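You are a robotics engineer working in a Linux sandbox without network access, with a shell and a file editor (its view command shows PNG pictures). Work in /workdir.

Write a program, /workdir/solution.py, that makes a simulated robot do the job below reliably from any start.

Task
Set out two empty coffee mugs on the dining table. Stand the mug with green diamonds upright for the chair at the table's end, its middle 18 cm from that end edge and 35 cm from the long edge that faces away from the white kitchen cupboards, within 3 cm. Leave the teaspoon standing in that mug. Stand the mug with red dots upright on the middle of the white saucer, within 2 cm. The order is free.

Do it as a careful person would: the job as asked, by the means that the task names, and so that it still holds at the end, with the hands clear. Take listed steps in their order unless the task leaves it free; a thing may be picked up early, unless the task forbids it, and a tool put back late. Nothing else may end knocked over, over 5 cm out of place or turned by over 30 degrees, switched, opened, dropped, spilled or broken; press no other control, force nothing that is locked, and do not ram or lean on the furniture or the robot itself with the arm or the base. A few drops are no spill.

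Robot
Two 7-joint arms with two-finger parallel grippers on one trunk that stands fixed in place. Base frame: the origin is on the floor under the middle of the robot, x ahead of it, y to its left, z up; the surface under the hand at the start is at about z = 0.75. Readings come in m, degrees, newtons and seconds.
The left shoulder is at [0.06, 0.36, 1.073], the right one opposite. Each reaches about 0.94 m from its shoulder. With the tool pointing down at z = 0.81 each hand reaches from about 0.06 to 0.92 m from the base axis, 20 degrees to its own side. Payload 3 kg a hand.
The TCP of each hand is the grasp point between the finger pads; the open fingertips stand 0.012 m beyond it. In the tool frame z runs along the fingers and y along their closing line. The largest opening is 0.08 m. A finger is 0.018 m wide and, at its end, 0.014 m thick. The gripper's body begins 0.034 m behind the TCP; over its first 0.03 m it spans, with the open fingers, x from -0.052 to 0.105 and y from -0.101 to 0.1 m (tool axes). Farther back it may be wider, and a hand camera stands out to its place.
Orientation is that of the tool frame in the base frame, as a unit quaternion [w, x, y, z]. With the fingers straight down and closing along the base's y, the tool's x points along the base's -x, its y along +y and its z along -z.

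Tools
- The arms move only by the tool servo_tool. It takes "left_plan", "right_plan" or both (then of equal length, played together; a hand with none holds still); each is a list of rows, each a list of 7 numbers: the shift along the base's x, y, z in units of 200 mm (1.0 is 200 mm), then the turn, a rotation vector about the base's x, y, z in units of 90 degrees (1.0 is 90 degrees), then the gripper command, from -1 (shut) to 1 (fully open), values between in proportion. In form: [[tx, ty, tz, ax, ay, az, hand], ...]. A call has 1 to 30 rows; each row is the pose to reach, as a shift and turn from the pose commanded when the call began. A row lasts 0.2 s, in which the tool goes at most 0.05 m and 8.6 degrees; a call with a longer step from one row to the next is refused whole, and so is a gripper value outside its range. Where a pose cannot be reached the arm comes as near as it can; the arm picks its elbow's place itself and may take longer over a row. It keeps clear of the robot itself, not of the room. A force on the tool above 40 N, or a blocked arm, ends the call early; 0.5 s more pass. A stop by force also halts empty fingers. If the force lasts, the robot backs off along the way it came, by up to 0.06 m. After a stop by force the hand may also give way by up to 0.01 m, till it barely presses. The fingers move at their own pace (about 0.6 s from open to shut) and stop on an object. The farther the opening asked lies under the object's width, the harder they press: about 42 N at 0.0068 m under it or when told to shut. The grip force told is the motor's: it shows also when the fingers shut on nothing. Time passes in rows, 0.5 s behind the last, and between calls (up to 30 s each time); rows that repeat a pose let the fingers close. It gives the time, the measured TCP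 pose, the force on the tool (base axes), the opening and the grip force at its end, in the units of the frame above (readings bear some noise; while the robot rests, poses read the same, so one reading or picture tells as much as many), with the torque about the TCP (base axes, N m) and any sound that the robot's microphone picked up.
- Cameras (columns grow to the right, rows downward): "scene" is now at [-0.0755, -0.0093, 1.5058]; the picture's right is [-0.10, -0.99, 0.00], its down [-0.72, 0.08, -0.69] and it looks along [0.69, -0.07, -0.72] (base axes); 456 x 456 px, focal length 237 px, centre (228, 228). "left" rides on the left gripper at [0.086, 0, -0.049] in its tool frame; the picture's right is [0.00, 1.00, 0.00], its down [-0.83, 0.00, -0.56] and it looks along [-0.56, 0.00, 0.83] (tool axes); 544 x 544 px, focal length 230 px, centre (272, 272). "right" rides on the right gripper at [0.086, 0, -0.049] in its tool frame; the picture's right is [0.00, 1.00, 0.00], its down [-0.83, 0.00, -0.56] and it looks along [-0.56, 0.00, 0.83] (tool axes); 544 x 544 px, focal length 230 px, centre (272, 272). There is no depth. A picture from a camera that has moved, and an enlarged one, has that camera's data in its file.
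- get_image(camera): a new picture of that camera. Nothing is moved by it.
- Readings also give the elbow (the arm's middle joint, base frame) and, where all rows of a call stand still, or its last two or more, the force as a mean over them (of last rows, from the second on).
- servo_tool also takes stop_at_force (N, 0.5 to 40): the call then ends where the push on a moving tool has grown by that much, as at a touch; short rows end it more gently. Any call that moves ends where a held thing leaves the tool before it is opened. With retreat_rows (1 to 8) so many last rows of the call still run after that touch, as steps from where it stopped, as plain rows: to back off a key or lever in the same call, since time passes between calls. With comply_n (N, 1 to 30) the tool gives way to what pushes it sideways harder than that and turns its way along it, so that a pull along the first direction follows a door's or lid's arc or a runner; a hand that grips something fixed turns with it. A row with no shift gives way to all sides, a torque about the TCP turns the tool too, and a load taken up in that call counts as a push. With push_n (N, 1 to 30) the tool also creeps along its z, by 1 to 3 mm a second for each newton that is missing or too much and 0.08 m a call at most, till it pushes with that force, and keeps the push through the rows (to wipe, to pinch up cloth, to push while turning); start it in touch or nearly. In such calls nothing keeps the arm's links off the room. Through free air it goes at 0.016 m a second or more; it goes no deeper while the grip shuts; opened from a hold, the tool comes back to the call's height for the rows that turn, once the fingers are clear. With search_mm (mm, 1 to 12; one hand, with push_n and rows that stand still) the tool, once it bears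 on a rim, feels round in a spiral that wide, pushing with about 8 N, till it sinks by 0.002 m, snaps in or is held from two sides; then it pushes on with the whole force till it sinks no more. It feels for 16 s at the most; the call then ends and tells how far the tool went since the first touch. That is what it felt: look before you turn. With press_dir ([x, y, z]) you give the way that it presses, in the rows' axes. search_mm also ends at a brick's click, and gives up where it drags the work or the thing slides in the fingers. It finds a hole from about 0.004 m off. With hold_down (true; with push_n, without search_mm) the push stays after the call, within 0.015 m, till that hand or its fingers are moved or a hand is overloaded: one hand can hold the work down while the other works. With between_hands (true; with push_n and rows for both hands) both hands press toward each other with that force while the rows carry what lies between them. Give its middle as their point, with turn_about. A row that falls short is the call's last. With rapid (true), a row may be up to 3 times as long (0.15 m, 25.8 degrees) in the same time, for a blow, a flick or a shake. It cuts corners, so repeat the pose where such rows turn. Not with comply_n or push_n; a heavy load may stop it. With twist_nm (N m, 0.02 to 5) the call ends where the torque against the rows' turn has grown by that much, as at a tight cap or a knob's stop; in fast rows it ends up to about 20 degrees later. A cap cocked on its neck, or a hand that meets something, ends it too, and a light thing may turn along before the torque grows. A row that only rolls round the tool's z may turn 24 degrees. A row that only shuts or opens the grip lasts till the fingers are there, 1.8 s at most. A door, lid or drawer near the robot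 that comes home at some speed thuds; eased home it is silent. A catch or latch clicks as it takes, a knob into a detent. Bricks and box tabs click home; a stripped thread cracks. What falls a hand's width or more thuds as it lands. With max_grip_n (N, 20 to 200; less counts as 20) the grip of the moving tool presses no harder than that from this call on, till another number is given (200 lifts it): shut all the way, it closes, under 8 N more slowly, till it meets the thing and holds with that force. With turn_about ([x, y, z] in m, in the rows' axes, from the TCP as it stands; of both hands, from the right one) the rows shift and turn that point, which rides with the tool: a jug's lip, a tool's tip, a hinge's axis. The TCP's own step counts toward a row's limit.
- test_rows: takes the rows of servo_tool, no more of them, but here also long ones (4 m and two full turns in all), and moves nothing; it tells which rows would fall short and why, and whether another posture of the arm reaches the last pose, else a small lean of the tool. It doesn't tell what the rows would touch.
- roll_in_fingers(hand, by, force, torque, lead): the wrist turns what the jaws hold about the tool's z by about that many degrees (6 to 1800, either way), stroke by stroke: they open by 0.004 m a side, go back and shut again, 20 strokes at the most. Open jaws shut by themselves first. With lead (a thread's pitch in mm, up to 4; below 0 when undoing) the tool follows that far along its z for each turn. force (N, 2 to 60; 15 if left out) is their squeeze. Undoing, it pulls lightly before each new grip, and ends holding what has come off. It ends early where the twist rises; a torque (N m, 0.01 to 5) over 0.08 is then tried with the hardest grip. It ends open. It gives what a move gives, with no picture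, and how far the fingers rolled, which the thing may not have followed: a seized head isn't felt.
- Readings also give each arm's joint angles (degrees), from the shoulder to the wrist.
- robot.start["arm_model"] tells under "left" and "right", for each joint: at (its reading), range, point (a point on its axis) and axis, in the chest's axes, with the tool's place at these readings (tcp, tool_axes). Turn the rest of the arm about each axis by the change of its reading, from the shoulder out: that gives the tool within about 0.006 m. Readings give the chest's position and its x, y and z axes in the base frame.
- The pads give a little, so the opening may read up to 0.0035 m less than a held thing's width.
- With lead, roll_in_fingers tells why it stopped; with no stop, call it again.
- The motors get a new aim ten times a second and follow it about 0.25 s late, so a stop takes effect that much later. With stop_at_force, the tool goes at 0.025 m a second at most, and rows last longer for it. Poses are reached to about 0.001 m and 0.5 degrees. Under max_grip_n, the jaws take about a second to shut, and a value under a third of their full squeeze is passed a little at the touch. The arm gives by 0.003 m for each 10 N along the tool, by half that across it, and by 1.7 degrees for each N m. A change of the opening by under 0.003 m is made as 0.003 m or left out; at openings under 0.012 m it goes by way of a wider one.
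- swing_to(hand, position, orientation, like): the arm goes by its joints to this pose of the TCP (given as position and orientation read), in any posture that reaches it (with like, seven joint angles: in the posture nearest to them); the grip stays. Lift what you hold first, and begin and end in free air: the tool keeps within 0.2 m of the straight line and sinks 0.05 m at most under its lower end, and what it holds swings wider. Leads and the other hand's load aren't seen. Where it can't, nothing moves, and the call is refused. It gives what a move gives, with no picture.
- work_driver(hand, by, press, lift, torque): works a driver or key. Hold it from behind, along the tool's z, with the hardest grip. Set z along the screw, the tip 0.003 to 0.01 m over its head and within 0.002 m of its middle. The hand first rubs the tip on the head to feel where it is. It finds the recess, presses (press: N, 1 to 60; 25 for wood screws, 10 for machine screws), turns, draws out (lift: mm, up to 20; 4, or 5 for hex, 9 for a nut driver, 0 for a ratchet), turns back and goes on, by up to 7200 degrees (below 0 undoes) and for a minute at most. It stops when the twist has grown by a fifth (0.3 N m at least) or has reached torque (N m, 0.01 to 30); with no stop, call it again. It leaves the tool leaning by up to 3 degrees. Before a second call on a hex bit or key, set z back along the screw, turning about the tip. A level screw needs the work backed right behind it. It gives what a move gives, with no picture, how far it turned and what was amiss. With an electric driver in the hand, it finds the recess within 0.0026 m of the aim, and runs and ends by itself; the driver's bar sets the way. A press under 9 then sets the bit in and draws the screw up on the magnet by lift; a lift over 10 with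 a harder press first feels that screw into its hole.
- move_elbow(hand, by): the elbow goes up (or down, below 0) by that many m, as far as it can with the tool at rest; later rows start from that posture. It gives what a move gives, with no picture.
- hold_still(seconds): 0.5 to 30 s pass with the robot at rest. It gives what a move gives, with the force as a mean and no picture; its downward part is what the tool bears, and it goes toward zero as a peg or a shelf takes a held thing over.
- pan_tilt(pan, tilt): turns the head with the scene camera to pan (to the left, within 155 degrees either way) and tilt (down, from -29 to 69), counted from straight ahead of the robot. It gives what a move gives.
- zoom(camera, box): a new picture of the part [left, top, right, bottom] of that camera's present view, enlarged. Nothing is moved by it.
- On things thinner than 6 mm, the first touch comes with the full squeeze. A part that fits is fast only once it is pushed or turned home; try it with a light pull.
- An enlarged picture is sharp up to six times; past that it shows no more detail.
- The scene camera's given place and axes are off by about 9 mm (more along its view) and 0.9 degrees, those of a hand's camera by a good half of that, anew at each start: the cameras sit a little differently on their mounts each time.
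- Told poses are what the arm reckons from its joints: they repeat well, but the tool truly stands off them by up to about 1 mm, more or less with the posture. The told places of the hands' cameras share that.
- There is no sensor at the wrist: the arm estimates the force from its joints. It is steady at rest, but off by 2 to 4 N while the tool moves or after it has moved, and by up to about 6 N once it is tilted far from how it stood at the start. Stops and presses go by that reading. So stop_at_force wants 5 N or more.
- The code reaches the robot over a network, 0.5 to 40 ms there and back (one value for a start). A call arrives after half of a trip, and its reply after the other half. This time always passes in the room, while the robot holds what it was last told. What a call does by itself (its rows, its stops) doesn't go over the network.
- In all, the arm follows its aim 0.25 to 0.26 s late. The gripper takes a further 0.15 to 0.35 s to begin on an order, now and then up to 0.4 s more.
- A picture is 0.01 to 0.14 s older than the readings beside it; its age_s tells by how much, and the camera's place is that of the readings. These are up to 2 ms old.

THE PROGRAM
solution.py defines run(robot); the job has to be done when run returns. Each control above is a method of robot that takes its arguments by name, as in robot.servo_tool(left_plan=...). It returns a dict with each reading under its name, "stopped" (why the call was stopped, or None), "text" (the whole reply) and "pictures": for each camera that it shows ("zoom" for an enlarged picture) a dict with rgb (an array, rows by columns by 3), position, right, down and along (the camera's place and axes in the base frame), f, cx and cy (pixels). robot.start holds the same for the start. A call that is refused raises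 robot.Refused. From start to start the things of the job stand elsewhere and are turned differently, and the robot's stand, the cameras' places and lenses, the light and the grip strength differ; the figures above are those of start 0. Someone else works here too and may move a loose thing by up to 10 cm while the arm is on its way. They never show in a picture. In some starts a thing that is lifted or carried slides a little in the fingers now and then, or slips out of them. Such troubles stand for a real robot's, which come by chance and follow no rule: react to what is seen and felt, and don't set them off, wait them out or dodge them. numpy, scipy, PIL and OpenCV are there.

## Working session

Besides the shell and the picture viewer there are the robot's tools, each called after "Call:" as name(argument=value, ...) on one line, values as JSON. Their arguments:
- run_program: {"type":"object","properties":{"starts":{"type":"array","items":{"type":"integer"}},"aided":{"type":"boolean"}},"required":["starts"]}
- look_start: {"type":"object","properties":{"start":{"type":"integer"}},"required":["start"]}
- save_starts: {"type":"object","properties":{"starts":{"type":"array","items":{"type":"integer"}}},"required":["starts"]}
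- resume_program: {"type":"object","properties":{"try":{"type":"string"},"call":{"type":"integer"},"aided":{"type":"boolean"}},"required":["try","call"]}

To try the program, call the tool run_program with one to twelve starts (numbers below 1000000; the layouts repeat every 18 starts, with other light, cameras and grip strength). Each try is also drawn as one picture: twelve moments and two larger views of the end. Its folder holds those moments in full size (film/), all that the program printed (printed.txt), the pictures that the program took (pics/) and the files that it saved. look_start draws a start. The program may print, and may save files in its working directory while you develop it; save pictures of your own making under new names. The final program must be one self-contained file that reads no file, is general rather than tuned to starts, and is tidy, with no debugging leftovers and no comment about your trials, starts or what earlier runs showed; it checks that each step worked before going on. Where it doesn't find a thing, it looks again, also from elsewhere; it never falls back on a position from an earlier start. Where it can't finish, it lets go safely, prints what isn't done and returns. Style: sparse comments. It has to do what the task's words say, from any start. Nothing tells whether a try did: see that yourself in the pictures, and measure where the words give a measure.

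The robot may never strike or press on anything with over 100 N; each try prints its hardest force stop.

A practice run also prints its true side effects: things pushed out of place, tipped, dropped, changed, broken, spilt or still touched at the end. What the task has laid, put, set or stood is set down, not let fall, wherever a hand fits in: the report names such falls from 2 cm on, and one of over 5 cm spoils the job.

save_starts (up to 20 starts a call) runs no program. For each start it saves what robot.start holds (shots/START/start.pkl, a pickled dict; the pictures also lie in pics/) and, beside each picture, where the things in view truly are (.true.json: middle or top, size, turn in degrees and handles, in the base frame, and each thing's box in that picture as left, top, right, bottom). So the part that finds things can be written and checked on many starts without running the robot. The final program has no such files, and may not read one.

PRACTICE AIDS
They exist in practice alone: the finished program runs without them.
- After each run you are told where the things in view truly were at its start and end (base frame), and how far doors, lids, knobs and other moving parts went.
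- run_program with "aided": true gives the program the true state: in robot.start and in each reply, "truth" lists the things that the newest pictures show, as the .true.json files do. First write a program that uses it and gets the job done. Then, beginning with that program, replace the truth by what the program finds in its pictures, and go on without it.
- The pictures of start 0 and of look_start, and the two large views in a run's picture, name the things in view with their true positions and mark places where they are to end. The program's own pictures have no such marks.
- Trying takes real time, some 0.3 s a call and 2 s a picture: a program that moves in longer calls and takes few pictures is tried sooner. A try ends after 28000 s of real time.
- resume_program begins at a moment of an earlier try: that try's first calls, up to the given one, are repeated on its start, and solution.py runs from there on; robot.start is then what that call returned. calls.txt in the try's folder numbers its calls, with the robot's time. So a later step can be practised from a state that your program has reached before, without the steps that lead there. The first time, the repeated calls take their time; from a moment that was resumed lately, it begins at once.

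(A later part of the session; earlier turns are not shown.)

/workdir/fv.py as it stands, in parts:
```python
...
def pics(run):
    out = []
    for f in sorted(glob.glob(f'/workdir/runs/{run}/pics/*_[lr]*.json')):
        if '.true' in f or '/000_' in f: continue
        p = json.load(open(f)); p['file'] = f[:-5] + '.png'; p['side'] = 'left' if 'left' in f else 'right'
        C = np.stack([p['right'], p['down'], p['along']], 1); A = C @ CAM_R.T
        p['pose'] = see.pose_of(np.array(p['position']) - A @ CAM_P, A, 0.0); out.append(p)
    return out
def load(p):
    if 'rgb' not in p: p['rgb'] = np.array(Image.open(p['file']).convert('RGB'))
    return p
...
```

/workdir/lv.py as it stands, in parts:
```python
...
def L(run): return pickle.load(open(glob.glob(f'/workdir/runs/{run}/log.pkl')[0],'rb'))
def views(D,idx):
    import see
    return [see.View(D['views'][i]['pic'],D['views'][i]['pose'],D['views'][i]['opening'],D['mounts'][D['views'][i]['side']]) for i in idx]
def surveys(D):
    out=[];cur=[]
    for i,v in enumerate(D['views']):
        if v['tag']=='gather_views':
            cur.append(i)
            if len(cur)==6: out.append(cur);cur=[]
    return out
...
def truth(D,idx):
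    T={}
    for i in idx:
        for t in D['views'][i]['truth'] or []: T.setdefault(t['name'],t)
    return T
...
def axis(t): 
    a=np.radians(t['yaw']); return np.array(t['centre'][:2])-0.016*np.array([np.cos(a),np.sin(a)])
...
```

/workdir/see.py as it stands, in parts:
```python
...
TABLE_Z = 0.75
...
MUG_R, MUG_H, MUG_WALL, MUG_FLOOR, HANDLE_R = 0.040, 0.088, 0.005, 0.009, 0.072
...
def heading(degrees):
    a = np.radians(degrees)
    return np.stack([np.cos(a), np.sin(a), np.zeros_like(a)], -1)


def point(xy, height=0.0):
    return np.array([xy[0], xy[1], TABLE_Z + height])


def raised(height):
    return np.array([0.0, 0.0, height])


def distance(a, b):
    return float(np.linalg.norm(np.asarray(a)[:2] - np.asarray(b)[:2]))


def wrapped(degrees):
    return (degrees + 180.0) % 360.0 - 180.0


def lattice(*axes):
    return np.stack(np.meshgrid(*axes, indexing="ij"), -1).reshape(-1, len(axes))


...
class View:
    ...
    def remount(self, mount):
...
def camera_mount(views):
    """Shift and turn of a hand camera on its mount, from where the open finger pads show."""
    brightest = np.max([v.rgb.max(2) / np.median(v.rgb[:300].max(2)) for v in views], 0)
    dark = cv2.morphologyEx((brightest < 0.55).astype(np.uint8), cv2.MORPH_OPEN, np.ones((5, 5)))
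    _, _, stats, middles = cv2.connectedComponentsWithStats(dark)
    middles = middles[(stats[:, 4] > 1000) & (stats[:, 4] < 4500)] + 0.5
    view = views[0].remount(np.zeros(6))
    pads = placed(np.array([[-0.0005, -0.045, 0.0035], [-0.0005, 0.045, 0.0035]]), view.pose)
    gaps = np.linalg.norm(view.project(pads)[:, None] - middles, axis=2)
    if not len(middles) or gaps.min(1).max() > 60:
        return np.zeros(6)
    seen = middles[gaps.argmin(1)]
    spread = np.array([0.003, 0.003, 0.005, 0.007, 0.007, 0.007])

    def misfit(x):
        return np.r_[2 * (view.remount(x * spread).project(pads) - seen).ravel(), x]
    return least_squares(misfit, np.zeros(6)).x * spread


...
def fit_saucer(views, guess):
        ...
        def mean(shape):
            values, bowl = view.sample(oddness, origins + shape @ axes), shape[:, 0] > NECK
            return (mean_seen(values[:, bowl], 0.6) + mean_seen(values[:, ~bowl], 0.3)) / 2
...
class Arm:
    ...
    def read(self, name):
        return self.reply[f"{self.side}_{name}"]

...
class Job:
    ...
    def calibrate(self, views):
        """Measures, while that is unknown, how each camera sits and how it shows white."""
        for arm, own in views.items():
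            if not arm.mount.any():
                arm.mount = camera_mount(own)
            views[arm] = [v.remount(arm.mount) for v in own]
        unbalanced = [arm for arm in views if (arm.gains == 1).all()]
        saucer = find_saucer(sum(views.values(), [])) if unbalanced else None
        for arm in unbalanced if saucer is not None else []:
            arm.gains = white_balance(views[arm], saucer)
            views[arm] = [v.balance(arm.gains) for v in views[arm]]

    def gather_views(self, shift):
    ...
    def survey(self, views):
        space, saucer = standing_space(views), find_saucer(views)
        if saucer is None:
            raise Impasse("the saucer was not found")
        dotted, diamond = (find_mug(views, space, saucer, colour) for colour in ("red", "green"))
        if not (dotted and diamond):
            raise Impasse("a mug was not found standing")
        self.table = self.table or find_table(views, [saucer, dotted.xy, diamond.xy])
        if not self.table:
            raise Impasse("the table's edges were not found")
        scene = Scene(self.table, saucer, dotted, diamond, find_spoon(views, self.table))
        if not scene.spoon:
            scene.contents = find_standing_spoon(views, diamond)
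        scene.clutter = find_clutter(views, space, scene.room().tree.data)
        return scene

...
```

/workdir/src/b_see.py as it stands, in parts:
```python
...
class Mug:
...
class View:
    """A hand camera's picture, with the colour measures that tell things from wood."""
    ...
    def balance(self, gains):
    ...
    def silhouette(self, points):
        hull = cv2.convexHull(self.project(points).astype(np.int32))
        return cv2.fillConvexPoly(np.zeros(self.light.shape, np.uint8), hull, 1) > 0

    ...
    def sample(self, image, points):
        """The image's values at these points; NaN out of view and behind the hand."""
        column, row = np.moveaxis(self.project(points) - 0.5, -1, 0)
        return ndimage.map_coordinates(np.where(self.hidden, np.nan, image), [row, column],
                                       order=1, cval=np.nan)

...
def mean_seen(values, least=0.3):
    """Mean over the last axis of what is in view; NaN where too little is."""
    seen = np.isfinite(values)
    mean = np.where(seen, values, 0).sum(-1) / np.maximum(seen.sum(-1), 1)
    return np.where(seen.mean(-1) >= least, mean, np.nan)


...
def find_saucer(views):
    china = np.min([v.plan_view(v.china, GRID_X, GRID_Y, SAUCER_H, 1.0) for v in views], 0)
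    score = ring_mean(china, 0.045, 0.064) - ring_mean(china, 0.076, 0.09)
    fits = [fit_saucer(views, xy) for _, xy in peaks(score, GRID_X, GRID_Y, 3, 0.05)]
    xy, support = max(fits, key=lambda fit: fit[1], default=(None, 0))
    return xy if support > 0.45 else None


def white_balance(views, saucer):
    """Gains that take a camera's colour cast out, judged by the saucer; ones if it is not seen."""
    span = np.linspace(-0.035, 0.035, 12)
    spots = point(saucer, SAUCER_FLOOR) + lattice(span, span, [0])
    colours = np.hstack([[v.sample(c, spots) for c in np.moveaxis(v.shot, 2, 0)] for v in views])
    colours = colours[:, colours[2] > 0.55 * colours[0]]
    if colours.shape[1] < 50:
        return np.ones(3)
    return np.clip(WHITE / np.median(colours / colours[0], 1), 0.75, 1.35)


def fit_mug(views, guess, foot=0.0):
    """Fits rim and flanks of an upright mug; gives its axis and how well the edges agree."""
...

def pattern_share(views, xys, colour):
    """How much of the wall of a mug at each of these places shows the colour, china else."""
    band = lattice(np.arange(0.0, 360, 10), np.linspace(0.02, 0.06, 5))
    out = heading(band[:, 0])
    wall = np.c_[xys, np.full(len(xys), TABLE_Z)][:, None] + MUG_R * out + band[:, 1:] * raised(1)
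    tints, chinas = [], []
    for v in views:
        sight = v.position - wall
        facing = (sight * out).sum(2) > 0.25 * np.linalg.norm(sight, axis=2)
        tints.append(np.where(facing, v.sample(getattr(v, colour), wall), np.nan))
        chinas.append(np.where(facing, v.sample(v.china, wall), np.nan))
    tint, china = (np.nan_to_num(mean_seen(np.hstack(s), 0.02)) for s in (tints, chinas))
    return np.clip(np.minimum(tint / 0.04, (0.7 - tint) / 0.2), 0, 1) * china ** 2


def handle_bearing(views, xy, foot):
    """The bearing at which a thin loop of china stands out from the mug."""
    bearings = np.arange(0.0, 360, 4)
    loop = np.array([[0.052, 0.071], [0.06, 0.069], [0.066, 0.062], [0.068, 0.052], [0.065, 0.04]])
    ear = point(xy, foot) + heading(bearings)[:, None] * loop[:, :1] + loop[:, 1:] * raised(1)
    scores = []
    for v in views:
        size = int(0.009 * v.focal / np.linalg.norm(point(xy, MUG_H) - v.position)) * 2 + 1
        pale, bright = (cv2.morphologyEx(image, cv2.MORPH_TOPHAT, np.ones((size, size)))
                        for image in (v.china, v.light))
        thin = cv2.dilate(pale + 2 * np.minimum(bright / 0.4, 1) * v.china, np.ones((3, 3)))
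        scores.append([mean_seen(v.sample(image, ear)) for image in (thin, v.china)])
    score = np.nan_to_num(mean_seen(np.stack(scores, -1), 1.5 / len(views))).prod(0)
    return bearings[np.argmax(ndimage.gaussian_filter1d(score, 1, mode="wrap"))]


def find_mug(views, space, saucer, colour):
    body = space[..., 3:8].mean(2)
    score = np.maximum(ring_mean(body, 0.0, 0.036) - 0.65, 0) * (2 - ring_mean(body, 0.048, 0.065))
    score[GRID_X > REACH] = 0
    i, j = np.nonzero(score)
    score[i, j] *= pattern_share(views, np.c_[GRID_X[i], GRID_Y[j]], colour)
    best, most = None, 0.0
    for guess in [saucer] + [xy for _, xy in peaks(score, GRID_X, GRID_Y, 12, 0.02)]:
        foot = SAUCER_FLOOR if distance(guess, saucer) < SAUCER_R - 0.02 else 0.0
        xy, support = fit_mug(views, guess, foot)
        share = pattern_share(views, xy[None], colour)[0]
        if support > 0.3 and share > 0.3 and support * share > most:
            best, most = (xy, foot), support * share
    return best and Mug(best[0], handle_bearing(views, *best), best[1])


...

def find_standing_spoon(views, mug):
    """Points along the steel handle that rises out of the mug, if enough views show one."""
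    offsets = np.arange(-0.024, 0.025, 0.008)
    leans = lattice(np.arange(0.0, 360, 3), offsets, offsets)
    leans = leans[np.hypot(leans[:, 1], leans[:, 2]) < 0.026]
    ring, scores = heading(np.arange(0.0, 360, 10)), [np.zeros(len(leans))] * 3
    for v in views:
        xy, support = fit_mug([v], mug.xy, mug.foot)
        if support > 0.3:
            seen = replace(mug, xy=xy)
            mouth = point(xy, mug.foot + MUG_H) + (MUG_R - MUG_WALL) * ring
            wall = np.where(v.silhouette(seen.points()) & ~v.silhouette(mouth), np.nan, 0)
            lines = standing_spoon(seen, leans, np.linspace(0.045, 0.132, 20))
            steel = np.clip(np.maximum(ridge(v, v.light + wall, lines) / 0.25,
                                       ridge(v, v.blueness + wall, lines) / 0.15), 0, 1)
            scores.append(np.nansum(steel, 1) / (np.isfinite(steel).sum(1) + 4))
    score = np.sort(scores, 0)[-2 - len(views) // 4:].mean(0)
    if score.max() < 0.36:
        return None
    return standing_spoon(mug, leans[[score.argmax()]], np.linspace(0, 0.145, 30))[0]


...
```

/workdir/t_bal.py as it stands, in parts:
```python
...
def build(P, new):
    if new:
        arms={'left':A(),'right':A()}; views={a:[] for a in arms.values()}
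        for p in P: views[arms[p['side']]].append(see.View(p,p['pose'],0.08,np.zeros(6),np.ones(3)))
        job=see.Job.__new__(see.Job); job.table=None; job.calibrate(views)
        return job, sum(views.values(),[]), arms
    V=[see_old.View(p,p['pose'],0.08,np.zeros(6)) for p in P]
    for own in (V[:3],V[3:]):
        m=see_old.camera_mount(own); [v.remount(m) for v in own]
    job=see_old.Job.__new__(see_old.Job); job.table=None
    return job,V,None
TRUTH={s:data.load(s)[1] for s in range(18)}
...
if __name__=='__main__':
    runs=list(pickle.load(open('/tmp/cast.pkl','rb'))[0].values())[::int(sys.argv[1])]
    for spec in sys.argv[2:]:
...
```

```bash
cd /workdir && python - <<'E'
s=open('src/b_see.py').read()
a=s.index('def pattern_share'); b=s.index('def find_mug')
s=s[:a]+'''def pattern_share(views, xys, colour):
    """How much of the wall of a mug at each of these places shows the colour, china else."""
    band = lattice(np.arange(0.0, 360, 10), np.linspace(0.02, 0.06, 5))
    out = heading(band[:, 0])
    wall = np.c_[xys, np.full(len(xys), TABLE_Z)][:, None] + MUG_R * out + band[:, 1:] * raised(1)
    sums = np.zeros((3, len(xys)))
    for v in views:
        sight = v.position - wall
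        facing = np.maximum((sight * out).sum(2) / np.linalg.norm(sight, axis=2) - 0.25, 0)
        images = getattr(v, colour), v.china, np.ones_like(v.china)
        sums += [np.nansum(facing * v.sample(image, wall), 1) for image in images]
    tint, china = sums[:2] / np.maximum(sums[2], 2)
    return np.clip(np.minimum(tint / 0.04, (0.7 - tint) / 0.2), 0, 1) * china ** 2


def handle_bearing(views, xy, foot):
    """The bearing at which a thin loop of china stands out from the mug in every view."""
    bearings = np.arange(0.0, 360, 4)
    loop = np.array([[0.052, 0.071], [0.06, 0.069], [0.066, 0.062], [0.068, 0.052], [0.065, 0.04]])
    ear = heading(bearings)[:, None] * loop[:, :1] + loop[:, 1:] * raised(1)
    rims = np.vstack([MUG_R * heading(bearings) + raised(z) for z in (0, MUG_H)])
    scores = []
    for v in views:
        seen, support = fit_mug([v], xy, foot)
        base = point(seen if support > 0.5 else xy, foot)
        body = np.where(v.silhouette(base + rims), np.nan, 0)
        size = int(0.009 * v.focal / np.linalg.norm(point(xy, MUG_H) - v.position)) * 2 + 1
        pale, bright = (cv2.morphologyEx(image, cv2.MORPH_TOPHAT, np.ones((size, size)))
                        for image in (v.china, v.light))
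        scores.append([mean_seen(v.sample(cv2.dilate(image, np.ones((3, 3))) + body, base + ear))
                       for image in (pale + 2 * np.minimum(bright / 0.4, 1) * v.china, v.china)])
    thin, china = np.stack(scores, -1)
    score = np.nan_to_num(mean_seen(thin, 0.01)) * (np.nan_to_num(china, nan=1.0).min(1) + 0.1)
    return bearings[np.argmax(ndimage.gaussian_filter1d(score, 1, mode="wrap"))]


'''+s[b:]
open('src/b_see.py','w').write(s)
E
cat src/[a-e]_*.py > see.py
cat > t_later.py <<'E'
from t_bal import *; from see import *
import lv, time
def g(r):
    D=lv.L(r); out=[]; E=[]; SV=lv.surveys(D); mk=lambda idx:[dict(D['views'][i]['pic'],pose=D['views'][i]['pose'],side=D['views'][i]['side']) for i in idx]
    job,V,arms=build(mk(SV[0]),True)
    for k,idx in enumerate(SV):
        T=lv.truth(D,idx)
        if not T or (k>7 and k<len(SV)-2): continue
        V=[View(p,p['pose'],0.08,arms[p['side']].mount,arms[p['side']].gains) for p in mk(idx)]
        try: sc=job.survey(V)
        except Impasse as e: out.append(f'{r}:{k} {e}'); continue
        for n,m,c in (('diamond mug',sc.diamond,'green'),('dotted mug',sc.dotted,'red')):
            if n in T:
                e=distance(m.xy,lv.axis(T[n]))*1e3; h=abs(wrapped(m.handle-T[n]['yaw'])); sh=pattern_share(V,m.xy[None],c)[0]; su=fit_mug(V,m.xy,m.foot)[1]; E.append((e,h,100*sh,100*su))
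                if e>7 or h>14 or sh<0.45 or su<0.45: out.append(f'{r}:{k} {n} err {e:.0f} handle {h:.0f} share {sh:.2f} sup {su:.2f}')
        t=T.get('teaspoon')
        if t:
            if t['centre'][2]>0.79:
                if sc.contents is None: out.append(f'{r}:{k} standing spoon missed {sc.spoon}')
            elif sc.spoon is None: out.append(f'{r}:{k} spoon missed {t["centre"]} contents {sc.contents is not None}')
            elif distance(sc.spoon.xy,t['centre'])>0.011: out.append(f'{r}:{k} spoon off {distance(sc.spoon.xy,t["centre"]):.3f}')
    return out,E
if __name__=='__main__':
    logs=[x.split('/')[-2] for p in sys.argv[1:] for x in sorted(glob.glob(f'runs/{p}/log.pkl'))]
    E=[]
    with Pool(2) as p:
        for o,e in p.imap(g,logs): E+=e; [print(x,flush=True) for x in o]
    print(len(E),'err handle share support'); print(np.percentile(E,[0,1,50,90,99,100],axis=0))
E
(python t_later.py '02[018]*' '01[458]*' > /tmp/later.txt 2>&1; python t_bal.py 1 "1,None" > /tmp/bal.txt 2>&1; echo finished) ; cat /tmp/later.txt /tmp/bal.txt
```

```text
Still running in the background as job /tmp/bash_jobs.1000/a5c475385eb5 (pid 12841).
```

```bash
cat /tmp/bash_jobs.1000/a5c475385eb5/rc 2>/dev/null; cat /tmp/later.txt /tmp/bal.txt; ps aux | grep -c "t_later\|t_bal"
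```

```text
0
020_start100:3 diamond mug err 9 handle 1 share 0.70 sup 0.52
020_start100:5 diamond mug err 7 handle 3 share 0.73 sup 0.59
020_start101:2 spoon missed [0.696, -0.113, 0.757] contents False
021_start102:9 standing spoon missed None
021_start93:8 standing spoon missed None
028_start327:8 standing spoon missed None
028_start340:0 diamond mug err 2 handle 0 share 0.43 sup 0.81
014_start14:4 dotted mug err 3 handle 2 share 0.87 sup 0.45
015_start72:7 spoon missed [0.365, -0.34, 0.007] contents False
015_start72:8 spoon missed [0.365, -0.34, 0.007] contents False
015_start72:9 spoon missed [0.365, -0.34, 0.007] contents True
018_start58:5 standing spoon missed None
802 err handle share support
[[ 0.   0.  43.  44.9]
 [ 0.3  0.  63.7 48.2]
 [ 1.6  2.  90.  68. ]
 [ 3.3  3.  95.5 83.4]
 [ 5.6  5.  97.2 86.5]
 [ 9.  10.  98.2 90.9]]
== 1,None 82 | saucer dia dot hdia hdot goal spoon syaw shG shR glassH ghost
   011_start10 [  7.9   2.1   2.1   0.    2.    6.    1.5   0.8  70.6  89.9 130.    0. ]
   020_start95 [  8.9   3.6   2.9   0.    2.    4.1   4.3   0.2  82.3  80.9 120.    0. ]
   022_start206 [  3.6   2.1   3.    0.    2.   11.5   4.5   1.8  81.   80.  110.    0. ]
[[  0.5   0.    0.    0.    2.    0.    0.5   0.   44.3  66.6 110.    0. ]
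 [  3.1   1.8   1.8   0.    2.    3.    2.7   1.1  82.2  88.3 140.    0. ]
 [  5.2   3.    3.    0.    2.    5.5   4.5   1.8  90.4  91.9 330.    0. ]
 [  8.9   5.2   5.1   4.    2.   11.5   8.    2.   93.2  92.8 330.  188. ]]
1
```

```bash
cd /workdir && cat > t_cmp.py <<'E'
from t_bal import *; import lv, inspect
np.set_printoptions(precision=2)
def scorer(mod):
    src=inspect.getsource(mod.find_standing_spoon); src=src[:src.index('    if score.max() < 0.36')]+'    return score.max()\n'
    ns=dict(vars(mod)); exec(src,ns); return ns['find_standing_spoon']
FS={m:scorer(m) for m in (see,see_old)}
def g(r):
    D=lv.L(r); out=[]; SV=lv.surveys(D); mk=lambda idx:[dict(D['views'][i]['pic'],pose=D['views'][i]['pose'],side=D['views'][i]['side']) for i in idx]
    job,V,arms=build(mk(SV[0]),True); std=np.array([p['pose'] for p in mk(SV[0])])
    for k,idx in enumerate(SV):
        T=lv.truth(D,idx)
        if 'diamond mug' not in T or 'teaspoon' not in T: continue
        inside=T['teaspoon']['centre'][2]>0.79
        if not inside and k%2 and T['teaspoon']['centre'][2]>0.5: continue
        P=mk(idx); extra=np.abs(np.array([p['pose'] for p in P])-std)[:,:3].max()>0.02
        if extra: P=mk(SV[k-1])+P
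        s=[]
        for mod in (see,see_old):
            V=[mod.View(p,p['pose'],0.08,arms[p['side']].mount,*([arms[p['side']].gains] if mod is see else [])) for p in P]
            xy=mod.fit_mug(V,lv.axis(T['diamond mug']))[0]; s.append(FS[mod](V,mod.Mug(xy,T['diamond mug']['yaw'])))
        out.append((r,k,inside,len(P),*s))
    return out
if __name__=='__main__':
    logs=[x.split('/')[-2] for p in sys.argv[1:] for x in sorted(glob.glob(f'runs/{p}/log.pkl'))]
    with Pool(2) as p: R=sum(p.map(g,logs,1),[])
    for ins in (True,False):
        A=np.array([r[4:] for r in R if r[2]==ins]); print('inside' if ins else 'empty',len(A)); print(np.percentile(A,[0,5,50,95,99,100],axis=0).T)
        for r in sorted([r for r in R if r[2]==ins],key=lambda r:r[4],reverse=not ins)[:8]: print('  ',r[:4],np.array(r[4:]))
E
time python t_cmp.py '02[018]*' '01[458]*'
```

```text
inside 54
[[0.29 0.35 0.57 0.69 0.7  0.71]
 [0.28 0.35 0.57 0.69 0.7  0.7 ]]
   ('018_start58', 5, True, 6) [0.29 0.28]
   ('028_start327', 8, True, 6) [0.32 0.35]
   ('021_start102', 9, True, 6) [0.32 0.32]
   ('020_start101', 5, True, 6) [0.36 0.35]
   ('021_start107', 4, True, 6) [0.37 0.36]
   ('021_start93', 8, True, 6) [0.38 0.36]
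   ('021_start105', 4, True, 6) [0.4  0.39]
   ('028_start327', 9, True, 12) [0.4  0.42]
empty 212
[[0.16 0.17 0.22 0.3  0.33 0.36]
 [0.15 0.17 0.23 0.3  0.33 0.37]]
   ('018_start49', 8, False, 6) [0.36 0.37]
   ('028_start333', 8, False, 6) [0.34 0.34]
   ('015_start58', 0, False, 6) [0.33 0.32]
   ('021_start90', 12, False, 12) [0.33 0.32]
   ('014_start7', 2, False, 6) [0.32 0.33]
   ('015_start49', 0, False, 6) [0.32 0.33]
   ('021_start103', 0, False, 6) [0.31 0.31]
   ('018_start58', 0, False, 6) [0.31 0.31]
real	1m53.144s
user	3m30.084s
sys	0m4.783s
```

```bash
cd /workdir && time python t_bal.py 4 "1,(0.6,0.6*0.83,0.6*0.70)" "1,(1.0,1.08,1.12)" "1,(1.25,1.25*0.93,1.25*0.88)" "1,(0.45,0.45*0.93,0.45*0.88)"
```

```text
== 1,(0.6,0.6*0.83,0.6*0.70) 21 | saucer dia dot hdia hdot goal spoon syaw shG shR glassH ghost
[[  0.7   0.5   0.5   0.    2.    0.    1.    0.   68.7  67.2 110.    0. ]
 [  2.9   1.6   1.6   0.    2.    2.6   2.9   0.8  83.1  87.3 140.    0. ]
 [  4.7   3.5   2.9   0.    2.    5.2   4.6   1.2  90.5  91.6 330.    0. ]
 [  6.    4.5   4.    4.    2.    6.4   5.2   1.8  92.3  92.8 330.   98. ]]
== 1,(1.0,1.08,1.12) 21 | saucer dia dot hdia hdot goal spoon syaw shG shR glassH ghost
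   014_start21 [  7.6   2.2   3.2   0.    2.    2.    3.9   1.2  91.   85.9 120.    0. ]
   022_start205 [  7.6   1.6   3.6   0.    2.    0.    5.1   1.   82.1  93.1 140.    0. ]
   023_start325 [  1.6   3.5   5.    0.    2.   10.7   7.9   0.2  80.1  94.9 110.    0. ]
   033_start503 [  7.4   1.5   3.2   0.    2.    4.5   2.7   1.2  90.4  88.7 140.    0. ]
[[  1.4   0.5   0.    0.    2.    0.    1.1   0.   68.7  73.8 110.    0. ]
 [  4.5   2.1   1.8   0.    2.    2.6   3.6   0.8  83.   88.5 140.    0. ]
 [  7.4   3.5   4.6   0.    2.    5.2   7.    1.2  90.9  92.3 330.  142. ]
 [  7.6   4.7   6.1   4.    2.   10.7   7.9   2.   94.1  94.9 330.  166. ]]
== 1,(1.25,1.25*0.93,1.25*0.88) 21 | saucer dia dot hdia hdot goal spoon syaw shG shR glassH ghost
[[  0.7   1.    0.5   0.    2.    0.    1.    0.   48.7  50.1 110.    0. ]
 [  2.5   1.6   1.6   0.    2.    2.6   2.9   0.8  81.9  84.7 130.    0. ]
 [  4.6   3.5   2.9   0.    2.    4.6   5.1   1.2  89.3  89.3 330.    0. ]
 [  5.8   4.5   4.3   8.    2.    6.4   6.1   1.2  90.5  91.3 330.  114. ]]
== 1,(0.45,0.45*0.93,0.45*0.88) 21 | saucer dia dot hdia hdot goal spoon syaw shG shR glassH ghost
[[  0.7   0.5   0.5   0.    2.    0.    1.    0.   69.1  67.4 110.    0. ]
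 [  2.9   1.6   1.6   0.    2.    2.6   2.9   0.8  83.9  87.8 140.    0. ]
 [  4.7   3.5   2.9   0.    2.    4.6   4.7   1.2  91.1  91.8 330.    0. ]
 [  6.    4.5   3.6   4.    2.    6.4   5.2   1.8  92.6  92.5 330.    0. ]]
real	5m7.108s
user	9m31.589s
sys	0m9.213s
```

```bash
cd /workdir && cat > t_mt.py <<'E'
from t_bal import *; import inspect
from see import *
src=inspect.getsource(see.camera_mount)
def variant(a,b):
    assert a in src; ns=dict(vars(see)); exec(src.replace(a,b),ns); return ns['camera_mount']
OLD='[v.rgb.max(2) / np.median(v.rgb[:300].max(2)) for v in views], 0)\n    dark = cv2.morphologyEx((brightest < 0.55)'
VAR={'cur':see.camera_mount}
for t in (0.45,0.5,0.55,0.6): VAR[f'red{t}']=variant(OLD,'[v.rgb[..., 0] / np.median(v.rgb[:300, :, 0]) for v in views], 0)\n    dark = cv2.morphologyEx((brightest < %s)'%t)
def one(r):
    G=TRUTH[int(r.split('start')[1])%18]; P=[load(p) for p in pics(r)[:6]]; job,V,arms=build(P,True); out=[]
    for k,f in VAR.items():
        W=[View(p,p['pose'],0.08,np.zeros(6),np.ones(3)) for p in P]
        z=0
        for own,w in ((V[:3],W[:3]),(V[3:],W[3:])):
            m=f(w); z+=not m.any(); [v.remount(m) for v in own]
        out.append([1e3*distance(fit_saucer(V,G['saucer'])[0],G['saucer']),1e3*distance(fit_mug(V,G['diamond'])[0],G['diamond']),1e3*distance(fit_mug(V,G['dotted'])[0],G['dotted']),100*z])
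    return out
if __name__=='__main__':
    runs=list(pickle.load(open('/tmp/cast.pkl','rb'))[0].values())
    with Pool(2) as p: R=np.array(p.map(one,runs,1))
    for i,k in enumerate(VAR): print(k,R[:,i].mean(0).round(2),np.percentile(R[:,i],90,axis=0),R[:,i].max(0))
E
time python t_mt.py
```

```text
cur [3.4 1.9 1.9 0. ] [5.2 3.2 3.  0. ] [8.9 5.2 4.6 0. ]
red0.45 [5.2 2.  2.4 0. ] [7.9 3.  4.5 0. ] [14.8 10.3  6.3  0. ]
red0.5 [4.1 1.9 2.1 0. ] [6.4 3.3 3.9 0. ] [12.5  6.7  5.1  0. ]
red0.55 [3.4 1.9 1.9 0. ] [5.1 3.  3.  0. ] [8.9 5.2 4.6 0. ]
red0.6 [3.1 1.9 1.9 0. ] [4.9 2.9 3.  0. ] [9.  5.2 4.3 0. ]
real	0m56.523s
user	1m47.072s
sys	0m3.375s
```

```bash
cd /workdir && python - <<'E'
def sub(f,a,b):
    s=open(f).read(); assert s.count(a)==1,(f,a,s.count(a)); open(f,'w').write(s.replace(a,b))
sub('src/b_see.py','[v.rgb.max(2) / np.median(v.rgb[:300].max(2)) for v in views]','[v.shot[..., 0] / np.median(v.shot[:300, :, 0]) for v in views]')
sub('src/b_see.py','(brightest < 0.55)','(brightest < 0.56)')
sub('src/e_job.py','''            views[arm] = [v.remount(arm.mount) for v in own]
        unbalanced = [arm for arm in views if (arm.gains == 1).all()]
        saucer = find_saucer(sum(views.values(), [])) if unbalanced else None
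        for arm in unbalanced if saucer is not None else []:
            arm.gains = white_balance(views[arm], saucer)
            views[arm] = [v.balance(arm.gains) for v in views[arm]]
''','''            for view in own:
                view.remount(arm.mount)
        for arm, own in views.items():
            if (arm.gains == 1).all():
                arm.gains = white_balance(own, find_saucer(sum(views.values(), [])))
                for view in own:
                    view.balance(arm.gains)
''')
sub('src/b_see.py','''    span = np.linspace(-0.035, 0.035, 12)
''','''    if saucer is None:
        return np.ones(3)
    span = np.linspace(-0.035, 0.035, 12)
''')
E
cat src/[a-e]_*.py > see.py
sed -i "s/^src=inspect.*//; /^def variant/,/^OLD=/d; /^for t in/d" t_mt.py; python t_mt.py; python t_bal.py 9 "1,None"; ./build.sh final; awk 'length>100' solution.py; diff /tmp/final_v29.py solution.py
```

```text
cur [3.2 1.9 1.9 0. ] [5.  2.8 3.2 0. ] [8.7 5.2 4.3 0. ]
== 1,None 10 | saucer dia dot hdia hdot goal spoon syaw shG shR glassH ghost
[[  0.5   0.5   0.5   0.    2.    2.    1.    0.2  68.5  82.8 110.    0. ]
 [  2.2   1.7   1.8   0.    2.    2.8   3.1   0.8  80.6  87.1 235.    0. ]
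 [  3.1   2.7   2.9   0.4   2.    5.8   4.    1.5  86.8  90.9 330.  100.2]
 [  4.1   2.7   3.2   4.    2.    8.    4.5   2.   91.1  91.7 330.  120. ]]
28a29,30
> WHITE = np.array([1.0, 0.93, 0.88])  # the colour of china in a balanced picture
> REACH = 0.95
138c140
<     def __init__(self, picture, pose, opening, mount):
---
>     def __init__(self, picture, pose, opening, mount, gains):
143c145,149
<         self.rgb = cv2.GaussianBlur(picture["rgb"].astype(np.float32), (0, 0), 0.7) + 3
---
>         self.shot = cv2.GaussianBlur(picture["rgb"].astype(np.float32), (0, 0), 0.7)
>         self.balance(gains).remount(mount)
> 
>     def balance(self, gains):
>         self.rgb = self.shot * np.float32(gains) + 3
152c158
<         self.remount(mount)
---
>         return self
255,256c261,262
<     brightest = np.max([v.rgb.max(2) / np.median(v.rgb[:300].max(2)) for v in views], 0)
<     dark = cv2.morphologyEx((brightest < 0.55).astype(np.uint8), cv2.MORPH_OPEN, np.ones((5, 5)))
---
>     brightest = np.max([v.shot[..., 0] / np.median(v.shot[:300, :, 0]) for v in views], 0)
>     dark = cv2.morphologyEx((brightest < 0.56).astype(np.uint8), cv2.MORPH_OPEN, np.ones((5, 5)))
346a353,365
> def white_balance(views, saucer):
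>     """Gains that take a camera's colour cast out, judged by the saucer; ones if it is not seen."""
>     if saucer is None:
>         return np.ones(3)
>     span = np.linspace(-0.035, 0.035, 12)
>     spots = point(saucer, SAUCER_FLOOR) + lattice(span, span, [0])
>     colours = np.hstack([[v.sample(c, spots) for c in np.moveaxis(v.shot, 2, 0)] for v in views])
>     colours = colours[:, colours[2] > 0.55 * colours[0]]
>     if colours.shape[1] < 50:
>         return np.ones(3)
>     return np.clip(WHITE / np.median(colours / colours[0], 1), 0.75, 1.35)
> 
> 
378c397
<     tints, chinas = [], []
---
>     sums = np.zeros((3, len(xys)))
381,384c400,403
<         facing = (sight * out).sum(2) > 0.25 * np.linalg.norm(sight, axis=2)
<         tints.append(np.where(facing, v.sample(getattr(v, colour), wall), np.nan))
<         chinas.append(np.where(facing, v.sample(v.china, wall), np.nan))
<     tint, china = (np.nan_to_num(mean_seen(np.hstack(s), 0.02)) for s in (tints, chinas))
---
>         facing = np.maximum((sight * out).sum(2) / np.linalg.norm(sight, axis=2) - 0.25, 0)
>         images = getattr(v, colour), v.china, np.ones_like(v.china)
>         sums += [np.nansum(facing * v.sample(image, wall), 1) for image in images]
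>     tint, china = sums[:2] / np.maximum(sums[2], 2)
389c408
<     """The bearing at which a thin loop of china stands out from the mug."""
---
>     """The bearing at which a thin loop of china stands out from the mug in every view."""
392c411,412
<     ear = point(xy, foot) + heading(bearings)[:, None] * loop[:, :1] + loop[:, 1:] * raised(1)
---
>     ear = heading(bearings)[:, None] * loop[:, :1] + loop[:, 1:] * raised(1)
>     rims = np.vstack([MUG_R * heading(bearings) + raised(z) for z in (0, MUG_H)])
394a415,417
>         seen, support = fit_mug([v], xy, foot)
>         base = point(seen if support > 0.5 else xy, foot)
>         body = np.where(v.silhouette(base + rims), np.nan, 0)
398,400c421,424
<         thin = cv2.dilate(pale + 2 * np.minimum(bright / 0.4, 1) * v.china, np.ones((3, 3)))
<         scores.append([mean_seen(v.sample(image, ear)) for image in (thin, v.china)])
<     score = np.nan_to_num(mean_seen(np.stack(scores, -1), 1.5 / len(views))).prod(0)
---
>         scores.append([mean_seen(v.sample(cv2.dilate(image, np.ones((3, 3))) + body, base + ear))
>                        for image in (pale + 2 * np.minimum(bright / 0.4, 1) * v.china, v.china)])
>     thin, china = np.stack(scores, -1)
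>     score = np.nan_to_num(mean_seen(thin, 0.01)) * (np.nan_to_num(china, nan=1.0).min(1) + 0.1)
406a431
>     score[GRID_X > REACH] = 0
410c435
<     for guess in [saucer] + [xy for _, xy in peaks(score, GRID_X, GRID_Y, 7, 0.02)]:
---
>     for guess in [saucer] + [xy for _, xy in peaks(score, GRID_X, GRID_Y, 12, 0.02)]:
622c647,648
<         self.grip, self.yaw, self.mount, self.tried = 1.0, 0.0, np.zeros(6), []
---
>         self.grip, self.yaw, self.tried = 1.0, 0.0, []
>         self.mount, self.gains = np.zeros(6), np.ones(3)
692c718
<         return View(picture, self.pose, self.width, self.mount)
---
>         return View(picture, self.pose, self.width, self.mount, self.gains)
1115a1142,1154
>     def calibrate(self, views):
>         """Measures, while that is unknown, how each camera sits and how it shows white."""
>         for arm, own in views.items():
>             if not arm.mount.any():
>                 arm.mount = camera_mount(own)
>             for view in own:
>                 view.remount(arm.mount)
>         for arm, own in views.items():
>             if (arm.gains == 1).all():
>                 arm.gains = white_balance(own, find_saucer(sum(views.values(), [])))
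>                 for view in own:
>                     view.balance(arm.gains)
> 
1117,1119c1156,1158
<         views = []
<         for arm in self.arms:
<             own, arm.grip = [], 1.0
---
>         views = {arm: [] for arm in self.arms}
>         for arm, own in views.items():
>             arm.grip = 1.0
1125,1128c1164,1165
<             if not arm.mount.any():
<                 arm.mount = camera_mount(own)
<             views += [v.remount(arm.mount) for v in own]
<         return views
---
>         self.calibrate(views)
>         return sum(views.values(), [])
```

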